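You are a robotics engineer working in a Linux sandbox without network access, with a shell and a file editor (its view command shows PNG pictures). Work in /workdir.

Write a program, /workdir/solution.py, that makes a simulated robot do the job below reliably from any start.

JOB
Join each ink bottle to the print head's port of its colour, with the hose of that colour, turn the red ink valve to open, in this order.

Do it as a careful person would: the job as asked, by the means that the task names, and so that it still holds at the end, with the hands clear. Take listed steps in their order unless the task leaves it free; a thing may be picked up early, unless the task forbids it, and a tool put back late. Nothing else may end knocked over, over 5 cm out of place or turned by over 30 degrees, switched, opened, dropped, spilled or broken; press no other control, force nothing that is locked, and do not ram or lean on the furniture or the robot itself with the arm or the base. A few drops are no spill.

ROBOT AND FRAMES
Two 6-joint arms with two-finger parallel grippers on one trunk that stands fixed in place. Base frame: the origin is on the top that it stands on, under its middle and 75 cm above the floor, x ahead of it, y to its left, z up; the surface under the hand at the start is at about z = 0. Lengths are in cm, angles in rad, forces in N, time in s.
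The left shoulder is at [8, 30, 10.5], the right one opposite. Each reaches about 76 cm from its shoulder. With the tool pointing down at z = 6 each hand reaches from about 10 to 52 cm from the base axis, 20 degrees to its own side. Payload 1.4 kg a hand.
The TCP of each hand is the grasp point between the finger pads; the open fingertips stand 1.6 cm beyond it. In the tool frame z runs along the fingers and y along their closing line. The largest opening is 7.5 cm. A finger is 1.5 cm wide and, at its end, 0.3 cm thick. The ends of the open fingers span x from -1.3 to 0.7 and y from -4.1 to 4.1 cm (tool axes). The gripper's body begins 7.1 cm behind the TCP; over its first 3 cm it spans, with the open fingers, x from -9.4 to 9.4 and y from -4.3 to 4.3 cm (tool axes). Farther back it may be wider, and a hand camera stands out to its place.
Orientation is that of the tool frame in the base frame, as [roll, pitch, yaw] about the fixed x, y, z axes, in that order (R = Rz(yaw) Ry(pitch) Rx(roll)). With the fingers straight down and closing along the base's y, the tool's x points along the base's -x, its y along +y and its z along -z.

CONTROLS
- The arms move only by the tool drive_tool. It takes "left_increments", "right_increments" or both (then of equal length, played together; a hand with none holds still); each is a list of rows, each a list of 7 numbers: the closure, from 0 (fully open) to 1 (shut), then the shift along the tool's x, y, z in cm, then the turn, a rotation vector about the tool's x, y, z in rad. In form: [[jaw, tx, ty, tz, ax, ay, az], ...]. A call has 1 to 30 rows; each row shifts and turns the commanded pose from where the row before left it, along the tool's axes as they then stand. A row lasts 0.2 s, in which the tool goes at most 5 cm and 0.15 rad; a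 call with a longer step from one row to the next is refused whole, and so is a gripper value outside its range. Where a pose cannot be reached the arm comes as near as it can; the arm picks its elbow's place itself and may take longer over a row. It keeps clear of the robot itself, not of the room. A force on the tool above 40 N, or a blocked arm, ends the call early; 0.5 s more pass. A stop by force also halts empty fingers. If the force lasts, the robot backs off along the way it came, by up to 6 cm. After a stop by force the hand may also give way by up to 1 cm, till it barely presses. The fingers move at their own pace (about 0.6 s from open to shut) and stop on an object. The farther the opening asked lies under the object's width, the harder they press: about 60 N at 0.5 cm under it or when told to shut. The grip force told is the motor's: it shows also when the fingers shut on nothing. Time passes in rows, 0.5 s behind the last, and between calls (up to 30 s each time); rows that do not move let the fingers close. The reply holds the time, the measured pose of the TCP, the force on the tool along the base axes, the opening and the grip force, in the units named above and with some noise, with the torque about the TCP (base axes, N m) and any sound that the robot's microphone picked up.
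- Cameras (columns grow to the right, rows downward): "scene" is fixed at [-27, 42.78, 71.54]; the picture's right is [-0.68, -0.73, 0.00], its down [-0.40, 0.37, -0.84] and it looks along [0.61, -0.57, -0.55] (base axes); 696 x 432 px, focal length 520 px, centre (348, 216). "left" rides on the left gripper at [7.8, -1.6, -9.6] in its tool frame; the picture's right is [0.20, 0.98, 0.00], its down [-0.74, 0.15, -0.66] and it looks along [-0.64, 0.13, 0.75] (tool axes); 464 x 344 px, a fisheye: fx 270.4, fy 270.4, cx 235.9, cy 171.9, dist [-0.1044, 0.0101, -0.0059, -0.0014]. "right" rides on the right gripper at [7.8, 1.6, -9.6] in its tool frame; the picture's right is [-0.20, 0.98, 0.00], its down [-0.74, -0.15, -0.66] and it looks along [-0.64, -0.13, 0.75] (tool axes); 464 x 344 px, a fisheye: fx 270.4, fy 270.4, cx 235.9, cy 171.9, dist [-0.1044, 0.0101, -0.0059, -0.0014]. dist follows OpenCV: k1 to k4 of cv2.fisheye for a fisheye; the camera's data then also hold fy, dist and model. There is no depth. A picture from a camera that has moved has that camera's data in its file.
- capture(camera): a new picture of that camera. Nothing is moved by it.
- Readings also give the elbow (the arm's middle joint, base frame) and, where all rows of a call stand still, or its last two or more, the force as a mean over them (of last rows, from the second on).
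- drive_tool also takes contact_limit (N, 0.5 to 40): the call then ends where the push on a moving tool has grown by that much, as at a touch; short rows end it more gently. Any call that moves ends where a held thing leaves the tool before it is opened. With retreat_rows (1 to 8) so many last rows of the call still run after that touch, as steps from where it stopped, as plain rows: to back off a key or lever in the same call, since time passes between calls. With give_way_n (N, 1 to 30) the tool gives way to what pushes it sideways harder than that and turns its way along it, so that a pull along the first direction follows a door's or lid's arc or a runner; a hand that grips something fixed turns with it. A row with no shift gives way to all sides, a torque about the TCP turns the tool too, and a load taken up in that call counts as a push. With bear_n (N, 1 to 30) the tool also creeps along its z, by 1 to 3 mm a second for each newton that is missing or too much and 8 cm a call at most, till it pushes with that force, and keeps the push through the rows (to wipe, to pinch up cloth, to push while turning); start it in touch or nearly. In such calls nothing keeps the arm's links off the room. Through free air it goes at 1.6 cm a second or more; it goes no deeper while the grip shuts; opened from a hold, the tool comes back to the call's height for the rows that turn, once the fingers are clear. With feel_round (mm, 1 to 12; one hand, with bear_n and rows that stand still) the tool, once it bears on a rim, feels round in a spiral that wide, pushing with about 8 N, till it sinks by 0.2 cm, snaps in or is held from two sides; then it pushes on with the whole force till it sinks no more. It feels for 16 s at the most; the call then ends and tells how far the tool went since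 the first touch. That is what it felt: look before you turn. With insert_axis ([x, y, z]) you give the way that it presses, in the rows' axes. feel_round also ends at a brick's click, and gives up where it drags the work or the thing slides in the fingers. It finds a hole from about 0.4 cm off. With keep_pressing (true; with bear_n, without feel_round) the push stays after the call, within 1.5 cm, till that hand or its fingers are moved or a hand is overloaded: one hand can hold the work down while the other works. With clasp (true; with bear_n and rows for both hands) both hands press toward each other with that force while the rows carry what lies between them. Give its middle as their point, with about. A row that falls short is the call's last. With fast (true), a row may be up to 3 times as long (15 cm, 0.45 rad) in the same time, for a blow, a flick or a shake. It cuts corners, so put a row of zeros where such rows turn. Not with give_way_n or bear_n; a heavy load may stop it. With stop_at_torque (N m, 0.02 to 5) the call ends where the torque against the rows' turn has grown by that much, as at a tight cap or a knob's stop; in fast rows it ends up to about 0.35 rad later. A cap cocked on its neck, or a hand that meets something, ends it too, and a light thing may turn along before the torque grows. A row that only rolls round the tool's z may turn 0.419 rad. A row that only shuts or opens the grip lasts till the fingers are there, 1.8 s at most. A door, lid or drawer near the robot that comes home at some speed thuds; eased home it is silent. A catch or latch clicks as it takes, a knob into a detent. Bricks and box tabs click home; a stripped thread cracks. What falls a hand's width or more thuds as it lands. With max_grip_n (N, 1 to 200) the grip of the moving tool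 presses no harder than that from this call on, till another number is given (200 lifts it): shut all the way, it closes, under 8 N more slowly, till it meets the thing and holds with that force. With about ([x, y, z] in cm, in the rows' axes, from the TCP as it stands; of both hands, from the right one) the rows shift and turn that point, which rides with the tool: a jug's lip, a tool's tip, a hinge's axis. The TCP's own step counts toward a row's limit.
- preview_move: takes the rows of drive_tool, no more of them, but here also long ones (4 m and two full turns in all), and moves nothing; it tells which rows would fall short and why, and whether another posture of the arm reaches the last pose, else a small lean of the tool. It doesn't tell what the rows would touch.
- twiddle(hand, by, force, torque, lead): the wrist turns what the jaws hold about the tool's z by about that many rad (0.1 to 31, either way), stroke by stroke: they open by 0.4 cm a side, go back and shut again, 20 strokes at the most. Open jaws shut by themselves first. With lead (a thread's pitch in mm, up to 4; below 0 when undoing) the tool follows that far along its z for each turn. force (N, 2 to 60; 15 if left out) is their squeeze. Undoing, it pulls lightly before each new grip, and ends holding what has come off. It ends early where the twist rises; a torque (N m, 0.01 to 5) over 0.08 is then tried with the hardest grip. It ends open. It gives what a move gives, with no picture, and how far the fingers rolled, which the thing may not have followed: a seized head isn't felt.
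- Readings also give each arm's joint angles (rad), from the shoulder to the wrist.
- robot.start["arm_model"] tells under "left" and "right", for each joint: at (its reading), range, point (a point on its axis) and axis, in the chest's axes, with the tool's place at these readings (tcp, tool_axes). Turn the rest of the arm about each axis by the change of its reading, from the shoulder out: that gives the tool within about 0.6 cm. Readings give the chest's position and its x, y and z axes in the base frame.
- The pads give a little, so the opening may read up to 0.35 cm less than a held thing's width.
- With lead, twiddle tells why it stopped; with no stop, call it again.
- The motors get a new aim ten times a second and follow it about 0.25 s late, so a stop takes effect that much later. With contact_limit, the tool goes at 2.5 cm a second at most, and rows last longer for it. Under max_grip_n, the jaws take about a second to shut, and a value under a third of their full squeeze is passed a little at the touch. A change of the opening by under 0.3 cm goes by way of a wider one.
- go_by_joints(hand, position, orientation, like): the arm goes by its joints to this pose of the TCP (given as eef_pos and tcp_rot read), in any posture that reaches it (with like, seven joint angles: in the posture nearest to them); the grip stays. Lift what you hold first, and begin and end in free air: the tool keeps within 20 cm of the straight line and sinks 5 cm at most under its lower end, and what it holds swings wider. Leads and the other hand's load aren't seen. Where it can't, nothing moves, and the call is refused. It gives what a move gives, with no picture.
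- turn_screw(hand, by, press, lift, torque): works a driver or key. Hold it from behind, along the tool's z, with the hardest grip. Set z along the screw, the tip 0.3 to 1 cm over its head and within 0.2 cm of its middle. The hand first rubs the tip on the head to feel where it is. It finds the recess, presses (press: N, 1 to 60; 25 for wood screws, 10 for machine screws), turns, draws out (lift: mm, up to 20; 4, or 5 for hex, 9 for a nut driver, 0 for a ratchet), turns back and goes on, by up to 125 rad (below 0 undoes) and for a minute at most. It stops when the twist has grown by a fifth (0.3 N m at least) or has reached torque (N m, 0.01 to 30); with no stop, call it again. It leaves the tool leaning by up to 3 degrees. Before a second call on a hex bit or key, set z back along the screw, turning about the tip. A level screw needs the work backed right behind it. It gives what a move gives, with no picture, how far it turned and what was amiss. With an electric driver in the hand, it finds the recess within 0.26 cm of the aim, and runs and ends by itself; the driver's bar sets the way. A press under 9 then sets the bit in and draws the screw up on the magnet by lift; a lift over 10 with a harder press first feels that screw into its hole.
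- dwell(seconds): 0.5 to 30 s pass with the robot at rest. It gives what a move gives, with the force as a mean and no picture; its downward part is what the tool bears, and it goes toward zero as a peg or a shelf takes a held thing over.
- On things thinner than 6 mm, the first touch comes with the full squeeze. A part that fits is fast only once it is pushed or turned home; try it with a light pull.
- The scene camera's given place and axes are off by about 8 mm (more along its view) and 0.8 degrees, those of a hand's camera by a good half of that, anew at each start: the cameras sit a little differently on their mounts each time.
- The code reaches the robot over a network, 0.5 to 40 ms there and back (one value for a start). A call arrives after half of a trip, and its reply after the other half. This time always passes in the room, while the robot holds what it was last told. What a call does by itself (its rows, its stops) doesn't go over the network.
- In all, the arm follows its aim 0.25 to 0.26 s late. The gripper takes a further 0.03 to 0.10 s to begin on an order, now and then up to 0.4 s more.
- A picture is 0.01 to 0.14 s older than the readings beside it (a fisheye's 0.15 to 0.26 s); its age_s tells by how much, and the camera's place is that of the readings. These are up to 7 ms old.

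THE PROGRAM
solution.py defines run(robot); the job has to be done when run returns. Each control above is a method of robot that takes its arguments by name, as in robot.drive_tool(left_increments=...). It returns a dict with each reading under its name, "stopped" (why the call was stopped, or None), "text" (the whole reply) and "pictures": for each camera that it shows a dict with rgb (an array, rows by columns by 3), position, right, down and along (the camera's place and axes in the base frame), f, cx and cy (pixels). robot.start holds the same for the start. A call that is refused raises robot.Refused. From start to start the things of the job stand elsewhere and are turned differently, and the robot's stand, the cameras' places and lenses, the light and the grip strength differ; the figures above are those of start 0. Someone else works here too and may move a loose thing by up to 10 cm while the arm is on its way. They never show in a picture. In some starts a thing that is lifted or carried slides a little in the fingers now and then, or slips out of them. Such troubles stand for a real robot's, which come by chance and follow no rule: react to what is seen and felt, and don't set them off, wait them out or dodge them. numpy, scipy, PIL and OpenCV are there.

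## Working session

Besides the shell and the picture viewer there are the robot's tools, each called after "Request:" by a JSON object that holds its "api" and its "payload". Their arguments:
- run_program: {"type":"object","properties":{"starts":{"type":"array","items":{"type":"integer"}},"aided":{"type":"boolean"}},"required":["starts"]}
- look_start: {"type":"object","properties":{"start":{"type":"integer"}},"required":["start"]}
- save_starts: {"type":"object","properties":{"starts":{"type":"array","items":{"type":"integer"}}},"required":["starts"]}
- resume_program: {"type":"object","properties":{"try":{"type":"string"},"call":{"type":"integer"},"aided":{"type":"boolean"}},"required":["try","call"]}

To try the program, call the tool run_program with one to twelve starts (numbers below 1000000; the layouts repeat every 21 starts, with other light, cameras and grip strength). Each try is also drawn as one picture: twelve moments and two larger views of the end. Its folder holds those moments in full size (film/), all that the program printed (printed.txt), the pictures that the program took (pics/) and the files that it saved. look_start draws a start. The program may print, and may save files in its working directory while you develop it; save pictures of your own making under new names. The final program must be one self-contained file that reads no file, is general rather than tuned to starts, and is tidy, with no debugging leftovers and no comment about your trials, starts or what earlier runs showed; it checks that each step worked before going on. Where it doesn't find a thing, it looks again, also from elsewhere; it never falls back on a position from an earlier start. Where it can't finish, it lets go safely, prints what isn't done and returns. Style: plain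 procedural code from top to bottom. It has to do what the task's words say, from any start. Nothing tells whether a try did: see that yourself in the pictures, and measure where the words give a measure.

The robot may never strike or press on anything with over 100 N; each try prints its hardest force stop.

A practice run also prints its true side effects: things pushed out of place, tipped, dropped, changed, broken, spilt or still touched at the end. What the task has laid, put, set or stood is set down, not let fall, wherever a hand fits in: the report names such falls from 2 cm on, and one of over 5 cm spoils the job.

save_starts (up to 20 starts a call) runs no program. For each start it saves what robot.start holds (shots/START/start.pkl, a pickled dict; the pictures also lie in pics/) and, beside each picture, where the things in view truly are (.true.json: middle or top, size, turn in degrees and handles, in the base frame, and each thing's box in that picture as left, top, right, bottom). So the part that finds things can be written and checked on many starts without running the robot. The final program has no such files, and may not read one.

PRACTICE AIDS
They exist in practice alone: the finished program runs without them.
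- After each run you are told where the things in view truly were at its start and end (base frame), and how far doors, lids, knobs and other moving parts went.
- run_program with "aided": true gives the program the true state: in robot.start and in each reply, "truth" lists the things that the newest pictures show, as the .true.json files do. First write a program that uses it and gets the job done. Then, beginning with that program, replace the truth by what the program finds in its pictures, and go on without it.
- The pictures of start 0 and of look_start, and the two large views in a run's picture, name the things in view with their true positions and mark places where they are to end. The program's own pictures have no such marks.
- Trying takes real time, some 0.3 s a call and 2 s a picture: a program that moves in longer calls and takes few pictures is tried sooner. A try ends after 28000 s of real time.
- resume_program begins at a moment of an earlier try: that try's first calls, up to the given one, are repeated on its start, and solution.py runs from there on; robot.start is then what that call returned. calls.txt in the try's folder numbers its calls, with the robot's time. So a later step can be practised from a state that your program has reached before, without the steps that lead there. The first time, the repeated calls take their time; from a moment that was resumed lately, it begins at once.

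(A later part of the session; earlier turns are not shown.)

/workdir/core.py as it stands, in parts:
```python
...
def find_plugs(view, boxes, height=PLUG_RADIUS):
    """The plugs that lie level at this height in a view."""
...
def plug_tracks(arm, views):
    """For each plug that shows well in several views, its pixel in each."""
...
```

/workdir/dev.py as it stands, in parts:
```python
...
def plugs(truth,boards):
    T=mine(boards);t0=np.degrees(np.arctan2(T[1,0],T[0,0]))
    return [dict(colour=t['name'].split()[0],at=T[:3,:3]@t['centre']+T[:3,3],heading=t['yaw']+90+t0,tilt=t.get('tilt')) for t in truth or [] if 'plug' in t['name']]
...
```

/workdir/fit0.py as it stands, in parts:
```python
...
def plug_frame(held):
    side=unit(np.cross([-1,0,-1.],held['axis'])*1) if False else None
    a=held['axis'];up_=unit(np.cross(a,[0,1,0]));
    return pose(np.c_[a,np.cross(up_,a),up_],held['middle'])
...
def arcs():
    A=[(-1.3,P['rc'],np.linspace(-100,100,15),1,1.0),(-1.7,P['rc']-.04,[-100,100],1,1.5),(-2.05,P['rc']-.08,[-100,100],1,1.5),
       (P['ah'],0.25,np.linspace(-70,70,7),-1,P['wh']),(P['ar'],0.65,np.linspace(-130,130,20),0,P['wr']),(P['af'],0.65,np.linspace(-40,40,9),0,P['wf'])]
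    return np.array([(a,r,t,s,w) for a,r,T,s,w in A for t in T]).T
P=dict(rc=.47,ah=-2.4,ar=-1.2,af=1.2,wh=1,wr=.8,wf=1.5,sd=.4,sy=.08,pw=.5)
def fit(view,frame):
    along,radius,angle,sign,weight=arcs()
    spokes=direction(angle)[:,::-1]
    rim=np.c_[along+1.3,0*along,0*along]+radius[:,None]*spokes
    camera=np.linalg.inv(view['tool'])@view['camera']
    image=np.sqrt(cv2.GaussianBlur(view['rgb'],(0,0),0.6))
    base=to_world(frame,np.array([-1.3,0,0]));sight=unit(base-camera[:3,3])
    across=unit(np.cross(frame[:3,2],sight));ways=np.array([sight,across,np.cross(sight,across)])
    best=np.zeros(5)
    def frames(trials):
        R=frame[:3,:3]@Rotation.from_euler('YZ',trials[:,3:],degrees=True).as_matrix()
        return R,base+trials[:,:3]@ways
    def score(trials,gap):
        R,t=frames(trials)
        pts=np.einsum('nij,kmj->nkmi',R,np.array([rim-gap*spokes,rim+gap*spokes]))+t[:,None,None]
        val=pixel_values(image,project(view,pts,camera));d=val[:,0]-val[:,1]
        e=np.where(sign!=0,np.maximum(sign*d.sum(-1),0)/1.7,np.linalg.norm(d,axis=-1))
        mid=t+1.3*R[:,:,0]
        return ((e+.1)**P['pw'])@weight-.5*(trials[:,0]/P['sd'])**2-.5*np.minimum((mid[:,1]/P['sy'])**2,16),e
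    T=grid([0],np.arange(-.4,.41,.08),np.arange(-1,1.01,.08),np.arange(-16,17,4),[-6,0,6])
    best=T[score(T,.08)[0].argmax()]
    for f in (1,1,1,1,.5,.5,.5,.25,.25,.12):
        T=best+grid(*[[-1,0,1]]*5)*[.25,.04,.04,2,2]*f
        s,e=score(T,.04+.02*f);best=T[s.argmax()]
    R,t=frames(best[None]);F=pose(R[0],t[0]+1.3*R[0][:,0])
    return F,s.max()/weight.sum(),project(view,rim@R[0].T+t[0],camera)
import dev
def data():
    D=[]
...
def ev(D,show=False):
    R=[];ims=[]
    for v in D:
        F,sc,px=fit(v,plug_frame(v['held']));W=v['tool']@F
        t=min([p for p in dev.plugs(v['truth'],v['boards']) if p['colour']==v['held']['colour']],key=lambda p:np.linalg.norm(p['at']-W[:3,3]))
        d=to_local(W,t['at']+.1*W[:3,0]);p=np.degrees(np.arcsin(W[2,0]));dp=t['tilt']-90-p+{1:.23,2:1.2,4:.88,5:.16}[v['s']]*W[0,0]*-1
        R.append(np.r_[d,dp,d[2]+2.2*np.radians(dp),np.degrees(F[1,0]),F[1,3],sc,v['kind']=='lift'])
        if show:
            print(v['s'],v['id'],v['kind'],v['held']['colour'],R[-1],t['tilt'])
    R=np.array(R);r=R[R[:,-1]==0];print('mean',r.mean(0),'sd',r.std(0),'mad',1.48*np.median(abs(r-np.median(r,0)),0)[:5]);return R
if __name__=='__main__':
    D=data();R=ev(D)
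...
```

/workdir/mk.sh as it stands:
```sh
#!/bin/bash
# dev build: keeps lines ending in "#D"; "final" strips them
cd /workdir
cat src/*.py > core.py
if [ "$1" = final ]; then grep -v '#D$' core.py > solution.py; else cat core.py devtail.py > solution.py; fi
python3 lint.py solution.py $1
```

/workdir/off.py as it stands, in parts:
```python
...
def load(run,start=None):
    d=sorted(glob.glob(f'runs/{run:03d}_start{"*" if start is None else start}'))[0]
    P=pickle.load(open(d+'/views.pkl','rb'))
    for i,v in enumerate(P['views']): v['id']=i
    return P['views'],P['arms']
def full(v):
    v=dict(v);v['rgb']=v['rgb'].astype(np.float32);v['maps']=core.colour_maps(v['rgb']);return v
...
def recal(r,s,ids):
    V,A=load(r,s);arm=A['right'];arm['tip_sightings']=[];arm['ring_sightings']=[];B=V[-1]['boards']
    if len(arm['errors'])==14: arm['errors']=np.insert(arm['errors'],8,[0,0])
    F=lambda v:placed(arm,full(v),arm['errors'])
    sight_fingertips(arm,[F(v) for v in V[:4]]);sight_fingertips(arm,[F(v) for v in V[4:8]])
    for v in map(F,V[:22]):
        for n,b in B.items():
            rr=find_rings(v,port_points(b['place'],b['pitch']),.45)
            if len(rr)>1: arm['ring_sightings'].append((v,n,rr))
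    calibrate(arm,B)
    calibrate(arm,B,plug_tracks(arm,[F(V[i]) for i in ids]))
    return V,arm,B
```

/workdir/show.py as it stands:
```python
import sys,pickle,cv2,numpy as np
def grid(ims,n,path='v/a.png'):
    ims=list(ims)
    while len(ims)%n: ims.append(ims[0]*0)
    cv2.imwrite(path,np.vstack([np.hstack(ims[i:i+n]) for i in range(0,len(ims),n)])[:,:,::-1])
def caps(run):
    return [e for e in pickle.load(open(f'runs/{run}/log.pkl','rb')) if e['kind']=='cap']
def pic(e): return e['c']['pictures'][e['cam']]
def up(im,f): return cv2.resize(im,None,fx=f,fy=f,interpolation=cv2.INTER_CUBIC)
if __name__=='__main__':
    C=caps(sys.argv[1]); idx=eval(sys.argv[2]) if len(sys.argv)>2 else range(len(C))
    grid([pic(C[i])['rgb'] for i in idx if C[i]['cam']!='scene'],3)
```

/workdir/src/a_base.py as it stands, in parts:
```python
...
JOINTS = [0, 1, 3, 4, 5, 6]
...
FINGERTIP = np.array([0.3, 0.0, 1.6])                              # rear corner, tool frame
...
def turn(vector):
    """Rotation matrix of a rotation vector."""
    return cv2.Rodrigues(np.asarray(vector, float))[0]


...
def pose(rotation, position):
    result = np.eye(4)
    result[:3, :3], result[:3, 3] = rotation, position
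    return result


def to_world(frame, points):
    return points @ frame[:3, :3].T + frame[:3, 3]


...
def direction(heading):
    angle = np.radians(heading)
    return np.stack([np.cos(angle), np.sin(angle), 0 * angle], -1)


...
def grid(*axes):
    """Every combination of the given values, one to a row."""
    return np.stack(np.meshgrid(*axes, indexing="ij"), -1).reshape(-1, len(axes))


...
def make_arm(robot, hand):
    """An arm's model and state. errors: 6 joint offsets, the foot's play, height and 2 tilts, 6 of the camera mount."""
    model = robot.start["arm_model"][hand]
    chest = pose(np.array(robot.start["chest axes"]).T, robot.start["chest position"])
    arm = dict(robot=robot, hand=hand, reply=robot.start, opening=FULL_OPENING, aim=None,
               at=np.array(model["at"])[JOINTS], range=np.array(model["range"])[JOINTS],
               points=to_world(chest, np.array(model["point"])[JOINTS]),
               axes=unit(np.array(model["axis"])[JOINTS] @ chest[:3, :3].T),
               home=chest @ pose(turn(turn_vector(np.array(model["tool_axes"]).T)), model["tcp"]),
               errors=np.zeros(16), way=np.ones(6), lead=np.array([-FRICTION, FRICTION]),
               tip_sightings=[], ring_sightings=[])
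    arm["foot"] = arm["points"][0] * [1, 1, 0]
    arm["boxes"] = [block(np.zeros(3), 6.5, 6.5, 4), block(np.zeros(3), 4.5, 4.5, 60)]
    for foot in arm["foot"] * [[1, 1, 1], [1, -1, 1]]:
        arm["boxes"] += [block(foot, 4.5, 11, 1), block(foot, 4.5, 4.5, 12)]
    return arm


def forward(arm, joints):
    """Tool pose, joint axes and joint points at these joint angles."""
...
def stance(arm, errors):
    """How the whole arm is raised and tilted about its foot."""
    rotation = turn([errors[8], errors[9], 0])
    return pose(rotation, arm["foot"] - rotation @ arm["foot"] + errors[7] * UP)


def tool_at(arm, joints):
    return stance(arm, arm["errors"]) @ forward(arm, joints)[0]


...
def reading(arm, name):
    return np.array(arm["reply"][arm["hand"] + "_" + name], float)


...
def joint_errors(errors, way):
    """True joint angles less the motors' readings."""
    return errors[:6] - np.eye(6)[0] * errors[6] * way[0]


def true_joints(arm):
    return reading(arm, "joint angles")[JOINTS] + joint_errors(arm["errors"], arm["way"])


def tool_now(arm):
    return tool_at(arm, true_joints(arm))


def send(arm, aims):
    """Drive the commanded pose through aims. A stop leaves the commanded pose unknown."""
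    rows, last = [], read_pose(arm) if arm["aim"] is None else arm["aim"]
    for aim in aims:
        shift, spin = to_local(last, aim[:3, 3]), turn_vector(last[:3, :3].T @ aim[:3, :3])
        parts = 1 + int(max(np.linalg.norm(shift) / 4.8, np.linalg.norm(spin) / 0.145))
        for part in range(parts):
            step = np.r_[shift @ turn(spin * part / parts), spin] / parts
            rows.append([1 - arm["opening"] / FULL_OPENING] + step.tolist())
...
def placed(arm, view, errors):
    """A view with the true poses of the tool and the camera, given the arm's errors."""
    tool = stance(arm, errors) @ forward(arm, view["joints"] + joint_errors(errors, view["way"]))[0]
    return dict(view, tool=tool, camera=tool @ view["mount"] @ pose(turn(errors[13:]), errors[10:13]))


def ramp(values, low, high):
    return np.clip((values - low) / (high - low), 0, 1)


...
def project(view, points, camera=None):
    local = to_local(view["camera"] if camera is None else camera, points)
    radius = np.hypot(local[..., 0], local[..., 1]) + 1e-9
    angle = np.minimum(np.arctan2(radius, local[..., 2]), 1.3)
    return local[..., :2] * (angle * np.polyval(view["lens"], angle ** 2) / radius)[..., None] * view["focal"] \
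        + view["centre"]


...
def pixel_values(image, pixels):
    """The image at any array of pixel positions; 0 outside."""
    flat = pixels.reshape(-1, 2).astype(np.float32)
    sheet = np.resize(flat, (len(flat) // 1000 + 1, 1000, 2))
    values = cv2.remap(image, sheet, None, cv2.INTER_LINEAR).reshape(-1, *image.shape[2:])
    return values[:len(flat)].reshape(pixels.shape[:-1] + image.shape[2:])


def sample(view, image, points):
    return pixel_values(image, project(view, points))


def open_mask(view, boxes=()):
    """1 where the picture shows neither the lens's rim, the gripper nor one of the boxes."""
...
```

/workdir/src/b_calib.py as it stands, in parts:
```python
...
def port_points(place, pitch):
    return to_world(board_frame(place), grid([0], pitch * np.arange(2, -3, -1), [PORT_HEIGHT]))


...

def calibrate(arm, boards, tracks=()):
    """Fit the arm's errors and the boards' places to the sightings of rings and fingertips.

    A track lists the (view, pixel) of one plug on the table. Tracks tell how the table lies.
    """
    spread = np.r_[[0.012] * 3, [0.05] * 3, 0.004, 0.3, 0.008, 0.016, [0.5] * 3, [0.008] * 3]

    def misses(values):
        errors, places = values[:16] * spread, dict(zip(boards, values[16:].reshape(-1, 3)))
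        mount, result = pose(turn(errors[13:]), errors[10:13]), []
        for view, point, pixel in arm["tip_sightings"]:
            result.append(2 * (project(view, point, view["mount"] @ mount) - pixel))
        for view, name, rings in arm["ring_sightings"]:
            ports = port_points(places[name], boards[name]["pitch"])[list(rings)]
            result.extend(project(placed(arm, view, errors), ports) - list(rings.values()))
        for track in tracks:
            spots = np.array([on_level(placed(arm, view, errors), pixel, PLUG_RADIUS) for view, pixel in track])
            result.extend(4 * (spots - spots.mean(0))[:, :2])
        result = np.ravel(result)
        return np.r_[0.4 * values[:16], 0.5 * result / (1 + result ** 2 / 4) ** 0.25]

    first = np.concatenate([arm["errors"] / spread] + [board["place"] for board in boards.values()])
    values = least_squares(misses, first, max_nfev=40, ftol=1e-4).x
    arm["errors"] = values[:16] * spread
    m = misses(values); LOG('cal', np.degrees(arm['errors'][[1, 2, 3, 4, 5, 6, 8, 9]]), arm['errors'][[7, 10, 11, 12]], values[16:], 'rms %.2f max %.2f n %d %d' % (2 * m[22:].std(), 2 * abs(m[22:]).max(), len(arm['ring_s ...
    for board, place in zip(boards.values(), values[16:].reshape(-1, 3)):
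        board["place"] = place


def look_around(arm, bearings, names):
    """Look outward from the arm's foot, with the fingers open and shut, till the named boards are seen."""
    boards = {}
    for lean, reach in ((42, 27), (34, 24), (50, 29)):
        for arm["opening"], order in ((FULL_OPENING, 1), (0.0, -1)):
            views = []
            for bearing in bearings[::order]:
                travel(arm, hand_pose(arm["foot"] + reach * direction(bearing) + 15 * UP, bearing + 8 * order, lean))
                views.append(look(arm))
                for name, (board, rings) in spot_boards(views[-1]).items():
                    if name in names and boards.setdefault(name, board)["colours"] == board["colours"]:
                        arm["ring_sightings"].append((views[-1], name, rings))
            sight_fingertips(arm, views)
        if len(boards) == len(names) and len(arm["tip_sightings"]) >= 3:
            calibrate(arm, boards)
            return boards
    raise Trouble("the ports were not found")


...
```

View /workdir/v/a.png

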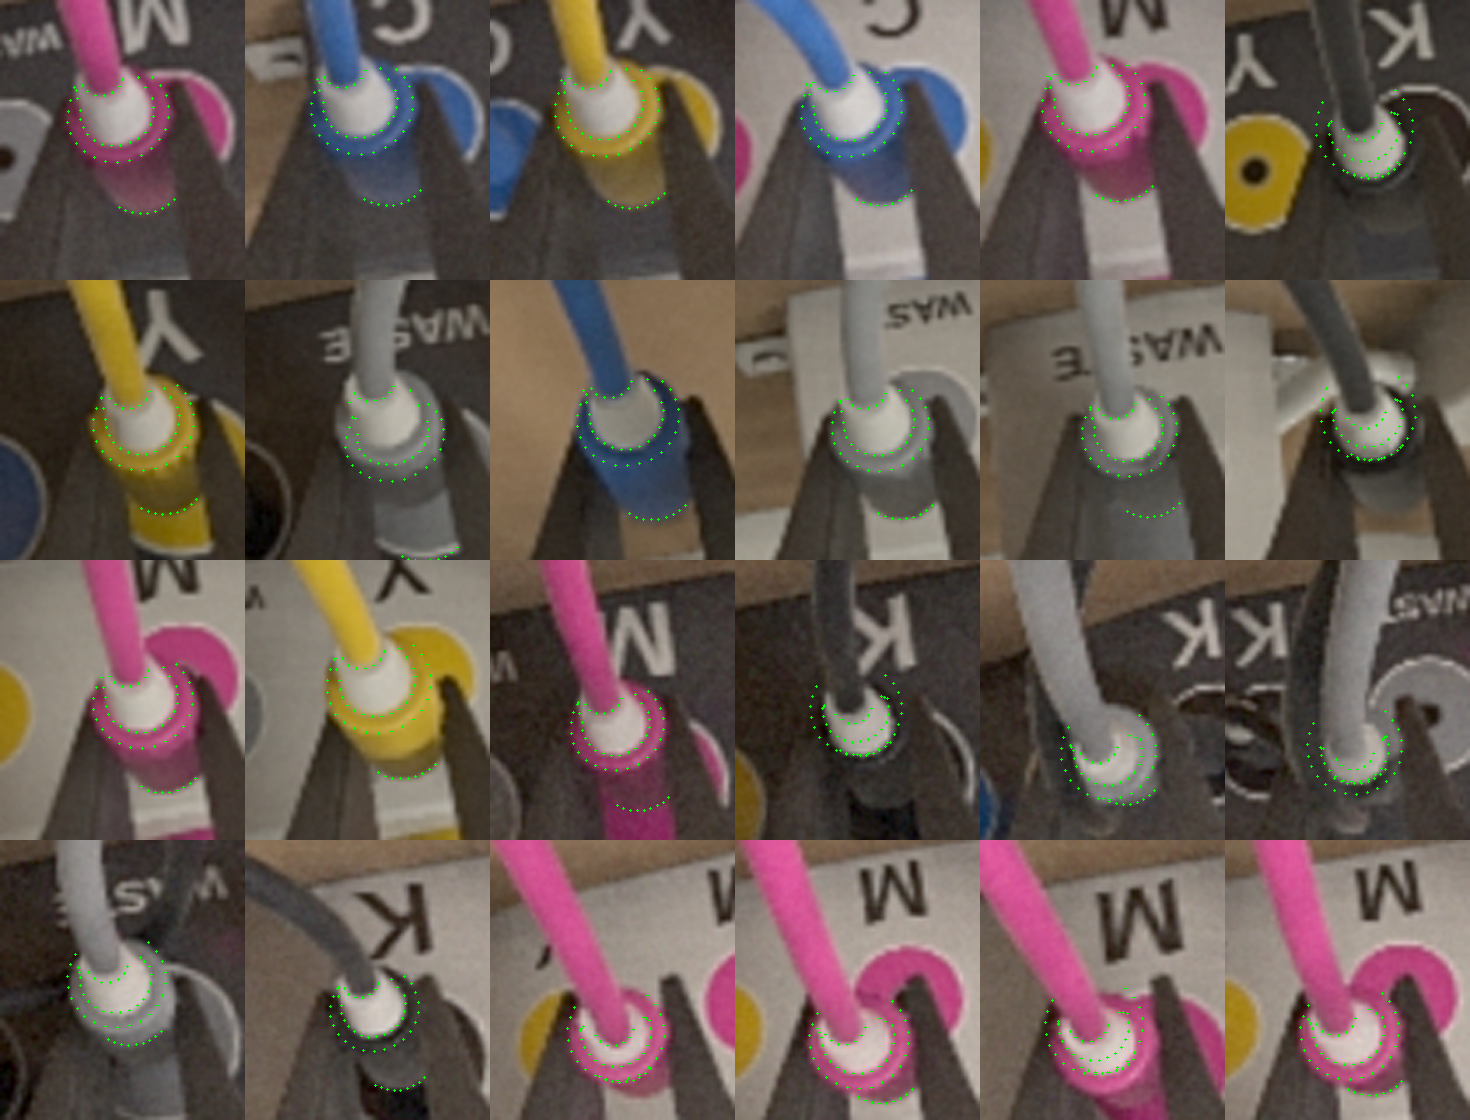

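```bash
cd /workdir && python3 - <<'E'
s=open('fit0.py').read()
a=s.index('    def score(');b=s.index('    R,t=frames(best[None])')
s=s[:a]+'''    def score(trials,gap):
        R,t=frames(trials)
        pts=np.array([rim-gap*spokes,rim+gap*spokes])@R[:,None].swapaxes(2,3)+t[:,None,None]
        val=pixel_values(image,project(view,pts,camera));d=val[:,0]-val[:,1]
        white=val.min(-1);collar=np.median(white[:,0,:15],axis=1)[:,None];face=np.median(white[:,1,:15],axis=1)[:,None]
        body=np.linalg.norm(d,axis=-1)*ramp(collar-white[:,0],P['w0'],P['w1'])
        e=np.where(sign!=0,np.maximum(sign*(white[:,0]-white[:,1]),0)*P['k'],body)
        mid=t+1.3*R[:,:,0]
        e=np.where(sign!=0,np.log1p(e/P['e0']),P['c']*e/(e+P['e1']))
        return e@weight-.5*(trials[:,0]/P['sd'])**2-.5*np.minimum((mid[:,1]/P['sy'])**2,16)-P['pp']*np.log1p((trials[:,3]/4)**2+(trials[:,4]/3)**2),e
    T=grid([0],np.arange(-.32,.33,.08),np.arange(-.96,1.01,.08),np.arange(-15,16,2.5),[0])
    best=T[score(T,.08)[0].argmax()]
    for f in (1,1,1,1,.5,.5,.5,.25,.25,.12):
        T=best+grid(*[[-1,0,1]]*5)*[.25,.04,.04,1.5,1.5]*f
        s,e=score(T,.04+.02*f);best=T[s.argmax()]
'''+s[b:]
s=s.replace("pw=.5)","w0=.3,w1=1.2,k=1.5,e0=1,e1=.7,c=1.2,pp=2)")
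s=s.replace("[:5]);return R","[:5],'out',[(k,int(sum(abs(x[3])>3.5 for x,v in zip(R,D) if v['kind']==k))) for k in('lift','carry','pre')]);return R")
s=s[:s.index("if __name__")]+'''
def show(L):
    ims=[]
    for v,r in L[:24]:
        F,sc,px=fit(v,plug_frame(v['held']));im=up((255*(v['rgb'][105:185,200:270]/255)**.7).astype(np.uint8),3.5)
        for p in px: cv2.circle(im,((p-[200,105]+.5)*3.5).astype(int).tolist(),1,(0,255,0),-1)
        ims.append(im);print(v['s'],v['id'],v['kind'],r)
    G(ims,6)
if __name__=='__main__':
    D=data();R=ev(D);show([(v,r) for v,r in zip(D,R) if abs(r[3])>3])
'''
open('fit0.py','w').write(s)
E
time python3 fit0.py
```

```text
mean [-0.36  0.04 -0.02 -1.47 -0.07 -0.57 -0.05  1.17  0.  ] sd [0.21 0.05 0.08 1.08 0.1  0.6  0.03 0.14 0.  ] mad [0.2  0.06 0.07 0.66 0.08] out [('lift', 7), ('carry', 0), ('pre', 2)]
1 87 lift [-0.24  0.04 -0.21 -6.33 -0.45  1.3  -0.01  0.93  1.  ]
1 97 lift [-0.28  0.    0.03  5.66  0.25 -0.57  0.01  0.97  1.  ]
1 107 lift [-0.22  0.01 -0.27 -3.98 -0.42  0.37  0.02  1.04  1.  ]
2 83 pre [-0.2   0.13  0.25  7.05  0.52 -3.55 -0.1   0.79  0.  ]
2 92 carry [-0.82  0.12  0.09 -3.21 -0.03 -0.37 -0.11  1.13  0.  ]
2 103 lift [-0.46 -0.04 -0.26  3.85 -0.11 -0.75  0.01  0.99  1.  ]
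2 152 pre [-0.56 -0.06 -0.06 -6.21 -0.29 -0.94 -0.02  1.21  0.  ]
4 103 lift [-0.22  0.11 -0.22 -5.54 -0.43  0.19 -0.04  0.88  1.  ]
4 113 lift [-0.23  0.12 -0.09  5.25  0.11 -1.5  -0.03  0.94  1.  ]
4 164 pre [-0.34  0.1  -0.03 -3.15 -0.15 -0.37 -0.11  1.22  0.  ]
5 87 lift [-0.23 -0.09 -0.37 -3.1  -0.49  0.18 -0.09  1.03  1.  ]
5 97 lift [-0.27 -0.16 -0.21  5.92  0.01  0.75 -0.06  0.75  1.  ]
real	0m14.450s
user	0m13.969s
sys	0m0.832s
```

View /workdir/v/a.png

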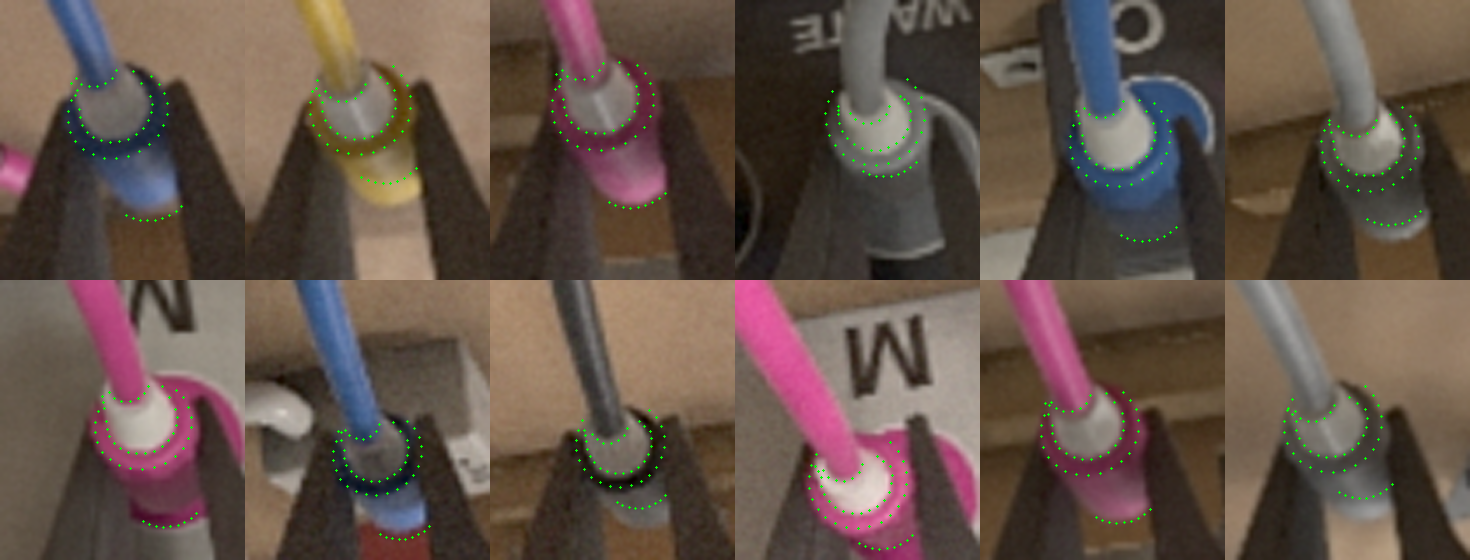

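```bash
cd /workdir && sed -i "s/(P\['ar'\],0.65/(P['ar'],P['rr']/; s/P=dict(rc=.47,/P=dict(rr=.65,rc=.47,/" fit0.py && cat > t1.py <<'E'
from fit0 import *
D=[v for v in data() if v['kind']!='lift']
P0=dict(P)
for ch in [{},dict(rc=.45),dict(rc=.45,rr=.63),dict(rc=.45,rr=.63,af=1.3),dict(rc=.45,rr=.63,ah=-2.3),dict(rc=.45,rr=.63,ah=-2.5),dict(rc=.45,rr=.63,sd=.7),dict(rc=.44,rr=.63,sd=.7),dict(rc=.45,rr=.63,sd=.7,sy=.15),dict(rc=.45,rr=.63,sd=.7,ar=-1.25),dict(rc=.45,rr=.63,sd=1.2)]:
    P.update(P0);P.update(ch);print(ch);ev(D)
E
time python3 t1.py
```

```text
{}
mean [-0.36  0.04 -0.02 -1.47 -0.07 -0.57 -0.05  1.17  0.  ] sd [0.21 0.05 0.08 1.08 0.1  0.6  0.03 0.14 0.  ] mad [0.2  0.06 0.07 0.66 0.08] out [('lift', 0), ('carry', 0), ('pre', 2)]
{'rc': 0.45}
mean [-0.19  0.02 -0.08 -1.47 -0.14 -0.74 -0.02  1.19  0.  ] sd [0.21 0.05 0.07 1.6  0.1  0.56 0.03 0.13 0.  ] mad [0.18 0.06 0.07 0.65 0.09] out [('lift', 0), ('carry', 1), ('pre', 6)]
{'rc': 0.45, 'rr': 0.63}
mean [-0.16  0.02 -0.09 -1.51 -0.15 -0.8  -0.02  1.18  0.  ] sd [0.22 0.05 0.08 1.79 0.11 0.57 0.03 0.13 0.  ] mad [0.2  0.05 0.06 0.68 0.07] out [('lift', 0), ('carry', 0), ('pre', 9)]
{'rc': 0.45, 'rr': 0.63, 'af': 1.3}
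mean [-0.15  0.02 -0.08 -1.11 -0.13 -0.86 -0.02  1.17  0.  ] sd [0.22 0.05 0.08 1.68 0.11 0.62 0.03 0.13 0.  ] mad [0.2  0.05 0.07 0.73 0.09] out [('lift', 0), ('carry', 0), ('pre', 9)]
{'rc': 0.45, 'rr': 0.63, 'ah': -2.3}
mean [-0.13  0.01 -0.1  -2.02 -0.18 -0.62 -0.02  1.16  0.  ] sd [0.22 0.05 0.08 2.21 0.13 0.59 0.03 0.13 0.  ] mad [0.19 0.05 0.07 0.75 0.08] out [('lift', 0), ('carry', 2), ('pre', 12)]
{'rc': 0.45, 'rr': 0.63, 'ah': -2.5}
mean [-0.19  0.02 -0.08 -0.91 -0.11 -0.97 -0.03  1.18  0.  ] sd [0.21 0.05 0.08 1.24 0.1  0.62 0.03 0.14 0.  ] mad [0.19 0.05 0.07 0.75 0.07] out [('lift', 0), ('carry', 0), ('pre', 2)]
{'rc': 0.45, 'rr': 0.63, 'sd': 0.7}
mean [-0.07  0.01 -0.11 -1.34 -0.16 -0.89 -0.01  1.18  0.  ] sd [0.24 0.05 0.08 1.74 0.11 0.55 0.03 0.14 0.  ] mad [0.18 0.06 0.07 0.68 0.08] out [('lift', 0), ('carry', 0), ('pre', 9)]
{'rc': 0.44, 'rr': 0.63, 'sd': 0.7}
mean [ 0.05 -0.   -0.15 -1.15 -0.19 -0.98 -0.    1.19  0.  ] sd [0.23 0.05 0.08 1.81 0.12 0.61 0.03 0.13 0.  ] mad [0.18 0.05 0.06 0.68 0.08] out [('lift', 0), ('carry', 1), ('pre', 8)]
{'rc': 0.45, 'rr': 0.63, 'sd': 0.7, 'sy': 0.15}
mean [-0.09  0.01 -0.11 -1.38 -0.16 -0.94 -0.02  1.18  0.  ] sd [0.24 0.05 0.08 1.81 0.11 0.56 0.04 0.14 0.  ] mad [0.19 0.06 0.07 0.7  0.09] out [('lift', 0), ('carry', 0), ('pre', 9)]
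{'rc': 0.45, 'rr': 0.63, 'sd': 0.7, 'ar': -1.25}
mean [-0.05  0.01 -0.12 -1.06 -0.16 -0.91 -0.01  1.18  0.  ] sd [0.22 0.05 0.08 1.42 0.1  0.58 0.03 0.14 0.  ] mad [0.2  0.05 0.06 0.6  0.09] out [('lift', 0), ('carry', 0), ('pre', 5)]
{'rc': 0.45, 'rr': 0.63, 'sd': 1.2}
mean [-0.03  0.01 -0.12 -1.27 -0.17 -0.92 -0.01  1.19  0.  ] sd [0.26 0.05 0.08 1.76 0.11 0.58 0.03 0.14 0.  ] mad [0.2  0.05 0.06 0.7  0.08] out [('lift', 0), ('carry', 0), ('pre', 9)]
real	1m54.048s
user	1m47.849s
sys	0m6.674s
```

```bash
cd /workdir
cat >> off.py <<'E'
def top(views,res=.16):
    X,Y=np.meshgrid(np.arange(52,0,-res),np.arange(24,-66,-res),indexing='ij');Pt=np.dstack([X,Y,0*X+.4])
    out=np.zeros(X.shape+(3,));best=np.zeros(X.shape)
    for v in views:
        m=open_mask(v);w=(sample(v,m,Pt)+.01)/np.linalg.norm(Pt-v['camera'][:3,3],axis=-1)
        c=sample(v,v['rgb'].astype(np.float32),Pt);k=w>best;out[k]=c[k];best[k]=w[k]
    return (255*(out/255)**.75).astype(np.uint8)
E
cat > t1.py <<'E'
from off import *
ims=[]
for s,sets in((1,[(22,23,24),(72,73,74),(112,113,114)]),(5,[(72,73,74),(104,105,106),(114,115,116)]),(2,[(98,99,100),(142,143,144),(164,165,166)]),(4,[(64,65,66),(88,89,90),(130,131,132)])):
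    V,A=load(17,s)
    for ids in sets: ims.append(top([V[i] for i in ids]))
G(ims,3)
E
python3 t1.py
```

```text
(no output)
```

View /workdir/v/a.png

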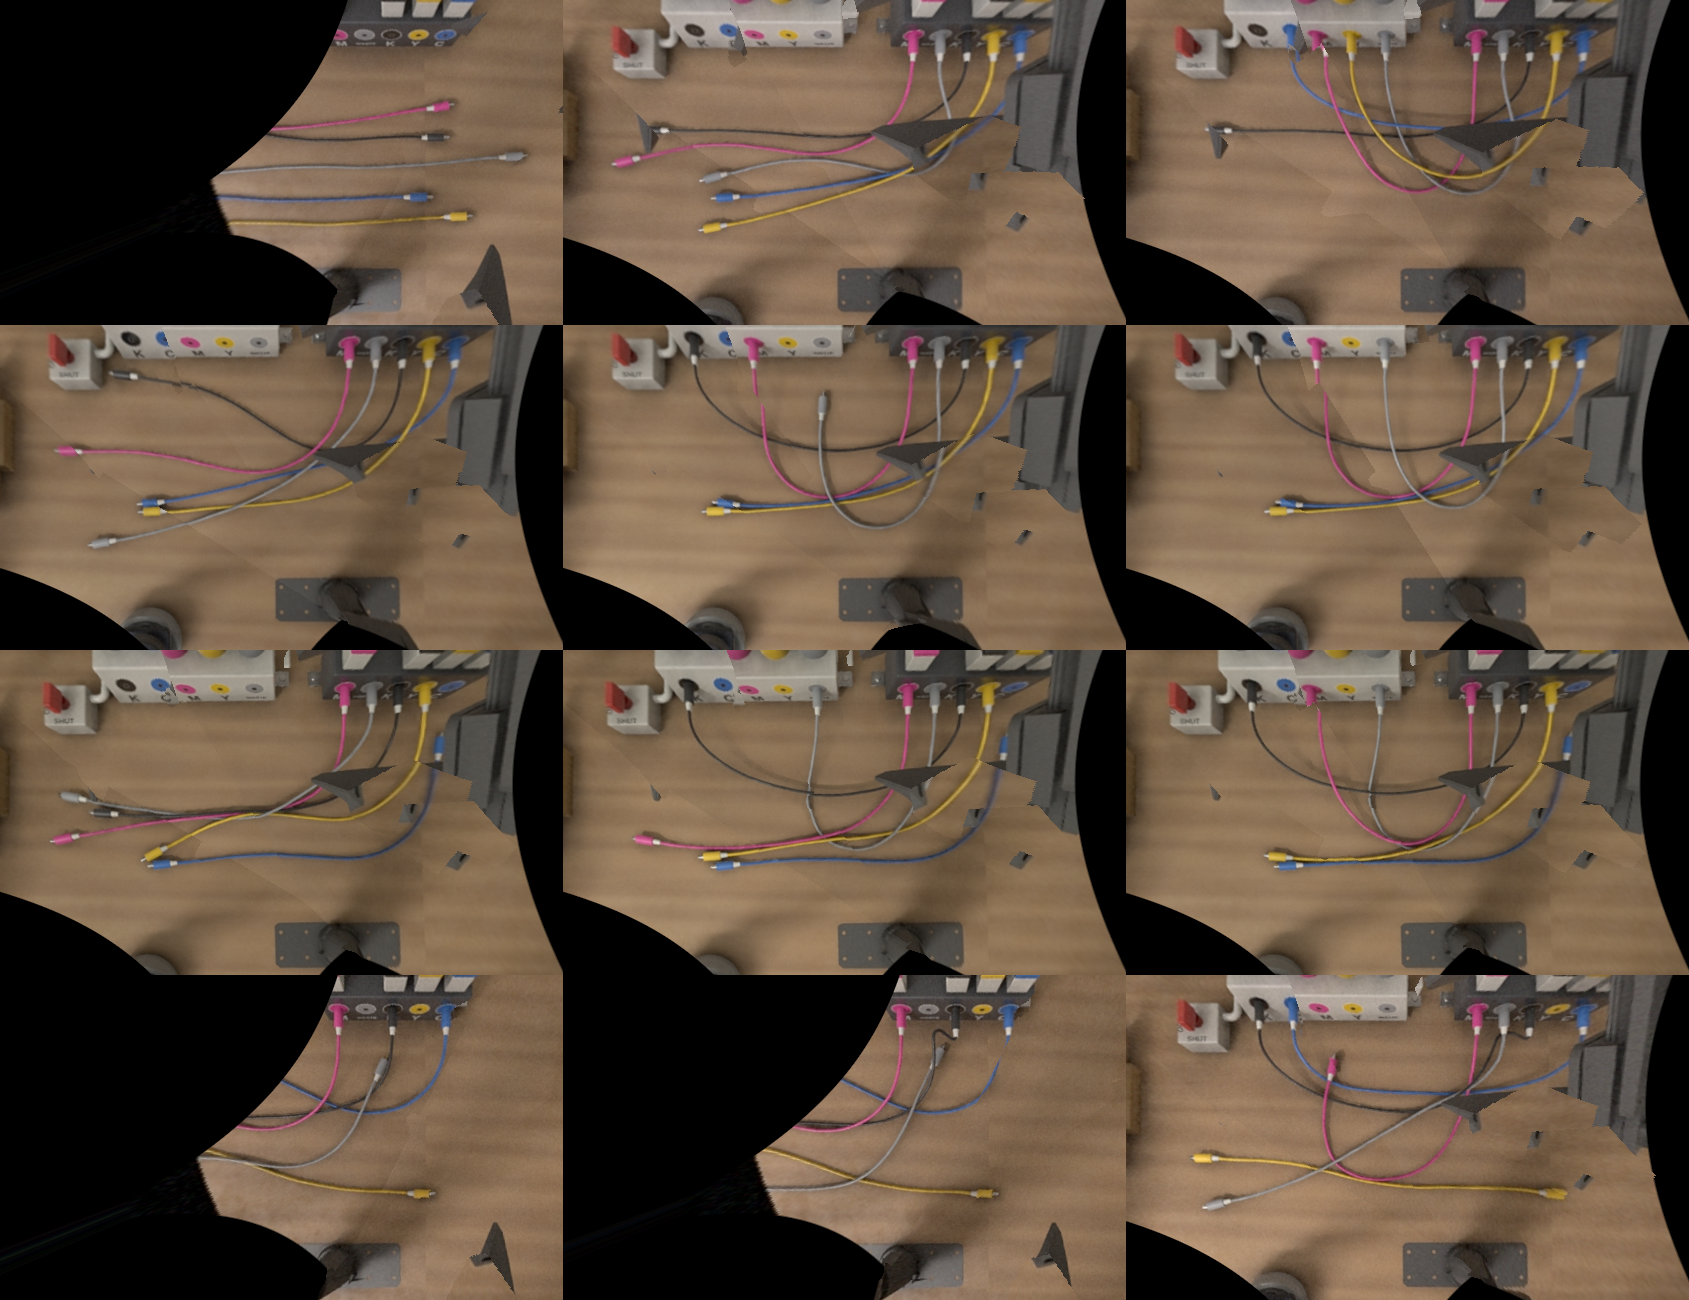

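```bash
cd /workdir && python3 - <<'E'
s=open('src/b_calib.py').read()
a=s.index('def calibrate(');b=s.index('def look_around')
s=s[:a]+'''def calibrate(arm, boards):
    """Fit the arm's errors and the boards' places to the rings and fingertips seen and to the table felt."""
    spread = np.r_[[0.012] * 3, [0.05] * 3, 0.004, 0.4, 0.008, 0.016, [0.5] * 3, [0.008] * 3]

    def misses(values):
        errors, places = values[:16] * spread, dict(zip(boards, values[16:].reshape(-1, 3)))
        mount, result = pose(turn(errors[13:]), errors[10:13]), []
        for view, point, pixel in arm["tip_sightings"]:
            result.extend(2 * (project(view, point, view["mount"] @ mount) - pixel))
        for view, name, rings in arm["ring_sightings"]:
            ports = port_points(places[name], boards[name]["pitch"])[list(rings)]
            result.extend(np.ravel(project(placed(arm, view, errors), ports) - list(rings.values())))
        heights = [to_world(tool_in(arm, touch, errors), FINGERTIP)[2] for touch in arm["touches"]]
        result = np.array(result)
        return np.r_[0.4 * values[:16], 0.5 * result / (1 + result ** 2 / 4) ** 0.25, 8 * np.array(heights)]

    first = np.concatenate([arm["errors"] / spread] + [board["place"] for board in boards.values()])
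    values = least_squares(misses, first, max_nfev=40, ftol=1e-4).x
    arm["errors"] = values[:16] * spread
    m = misses(values); n = len(m) - len(arm['touches']); LOG('cal', arm['hand'], np.degrees(arm['errors'][[1, 2, 3, 4, 5, 6, 8, 9]]), arm['errors'][[7, 10, 11, 12]], values[16:], 'rms %.2f max %.2f n %d' % (2 * m[22:n].std(), 2 * abs(m[22:n]).max(), len(arm['ring_sightings'])), m[n:] / 8) #D
    for board, place in zip(boards.values(), values[16:].reshape(-1, 3)):
        board["place"] = place


'''+s[b:]
open('src/b_calib.py','w').write(s)
s=open('src/a_base.py').read()
s=s.replace('tip_sightings=[], ring_sightings=[])','tip_sightings=[], ring_sightings=[], touches=[])')
s=s.replace('''def tool_now(arm):
    return tool_at(arm, true_joints(arm))
''','''def tool_now(arm):
    return tool_at(arm, true_joints(arm))


def posture(arm):
    return dict(joints=reading(arm, "joint angles")[JOINTS], way=arm["way"])


def tool_in(arm, noted, errors):
    """True tool pose in a noted posture, given the arm's errors."""
    return stance(arm, errors) @ forward(arm, noted["joints"] + joint_errors(errors, noted["way"]))[0]
''')
s=s.replace('''    tool = stance(arm, errors) @ forward(arm, view["joints"] + joint_errors(errors, view["way"]))[0]
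''','''    tool = tool_in(arm, view, errors)
''')
open('src/a_base.py','w').write(s)
s=open('off.py').read()
s=s.replace("arm['tip_sightings']=[];","arm['touches']=[];arm['tip_sightings']=[];").replace("    calibrate(arm,B,plug_tracks(arm,[F(V[i]) for i in ids]))\n","    arm['touches']=[V[i] for i in ids];calibrate(arm,B)\n")
open('off.py','w').write(s)
E
./mk.sh; cat > t1.py <<'E'
from off import *
import dev
for s,ids in((1,[26,66,96,106]),(2,[26,90,124,146]),(4,[26,56,112,122]),(5,[46,66,86,96])):
    V,arm,B=recal(17,s,ids)
    L=open(f'runs/017_start{s}/dev.txt').read().split('\n')
    I=[int(l.split()[1][1:]) for l in L if '] shut' in l]
    print('touch z',np.array([to_world(tool_in(arm,V[i],arm['errors']),FINGERTIP)[2] for i in I]))
    o=[]
    for i in I:
        v=placed(arm,full(V[i-1]),arm['errors']);T=dev.plugs(v['truth'],B);p=min(find_plugs(v,v['boxes']),key=lambda p:np.linalg.norm(p['at'][:2]-v['tool'][:2,3]))
        t=min(T,key=lambda t:np.linalg.norm(t['at']-p['at']));d=p['at']-t['at'];o.append([d@direction(p['heading']),d@direction(p['heading']+90)])
    print(np.array(o).T)
E
python3 t1.py
```

```text
cal right [ 0.29 -0.16  0.95 -0.15  0.98  0.17 -0.1   0.11] [-0.04 -0.01  0.36  0.64] [ 44.64 -38.4    0.14  44.59  -8.38  -0.18] rms 0.32 max 0.89 n 32 []
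cal right [ 0.37 -0.18  0.92 -0.15  0.98  0.17 -0.09 -0.38] [-0.33 -0.01  0.36  0.63] [ 44.61 -38.4    0.11  44.56  -8.38  -0.14] rms 0.32 max 0.89 n 32 [ 0.01  0.01 -0.03  0.04]
touch z [ 0.01 -0.01  0.    0.03  0.01 -0.   -0.07 -0.03  0.04]
[[ 0.02 -0.07  0.06  0.1   0.11  0.01  0.05  0.08  0.21]
 [-0.04 -0.01  0.    0.02 -0.07 -0.05 -0.03 -0.04 -0.1 ]]
cal right [ 0.74  0.39  1.19 -2.38  1.99  0.18 -0.25 -0.42] [ 0.12 -0.34 -0.05  0.04] [ 44.33 -37.59   0.99  43.87  -7.57   0.74] rms 0.29 max 0.73 n 32 []
cal right [ 0.85  0.31  1.22 -2.36  1.98  0.18 -0.24 -1.15] [-0.35 -0.35 -0.05  0.03] [ 44.31 -37.6    0.94  43.83  -7.56   0.81] rms 0.29 max 0.73 n 32 [ 0.04 -0.03  0.01  0.04]
touch z [ 0.04  0.01  0.11 -0.02  0.05  0.4  -0.03  0.09  0.03  0.01  0.04  0.04 -0.01  0.07]
[[ 0.13  0.08  0.23  0.07  0.17  0.13  0.11  0.16 -0.11  0.05  0.01  0.2   0.16  0.2 ]
 [ 0.05 -0.02 -0.14  0.   -0.04  0.02 -0.08 -0.03  0.1  -0.05 -0.05 -0.06  0.11 -0.01]]
cal right [ 0.65  0.37 -0.1  -0.16 -1.87  0.16 -0.11 -0.46] [ 0.13 -0.11 -0.26 -0.62] [ 44.83 -38.55   0.14  44.79  -8.54  -0.04] rms 0.28 max 0.74 n 33 []
cal right [ 1.23  0.02 -0.02 -0.13 -1.68  0.17 -0.1  -1.2 ] [-0.24 -0.16 -0.23 -0.65] [ 44.9  -38.56  -0.06  44.78  -8.49   0.37] rms 0.36 max 0.92 n 33 [ 0.09  0.01 -0.17  0.36]
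touch z [ 0.09  0.01  0.01  0.01  0.03 -0.01  0.22 -0.11 -0.17  0.36 -0.13 -0.07 -0.06 -0.07]
[[ 0.16 -0.09 -0.11  0.05  0.27  0.23  0.02 -0.08 -0.1   0.57  0.41  0.84  0.99  0.76]
 [ 0.04 -0.06  0.06 -0.02 -0.14 -0.07 -0.04 -0.08 -0.11 -0.2   0.02 -0.05 -0.01 -0.03]]
cal right [ 0.11  0.71 -6.03 -1.51 -3.22  0.13 -0.23 -0.58] [ 0.15 -0.02 -0.31 -0.06] [ 47.19 -38.27   0.48  46.96  -8.24   0.27] rms 0.42 max 1.09 n 32 []
cal right [ 0.26  0.6  -5.99 -1.49 -3.2   0.13 -0.23 -0.67] [ 0.11 -0.03 -0.3  -0.06] [ 47.22 -38.28   0.42  46.97  -8.23   0.37] rms 0.42 max 1.10 n 32 [ 0.06 -0.04  0.09 -0.04]
touch z [ 0.42  0.07  0.06  0.05 -0.04  0.32  0.09 -0.04  0.02 -0.03 -0.  ]
[[ 0.27 -0.05 -0.22  0.06 -0.17  0.2   0.22 -0.02 -0.08 -0.07  0.08]
 [ 0.05  0.05  0.04 -0.   -0.   -0.15 -0.04 -0.13 -0.01  0.03 -0.  ]]
```

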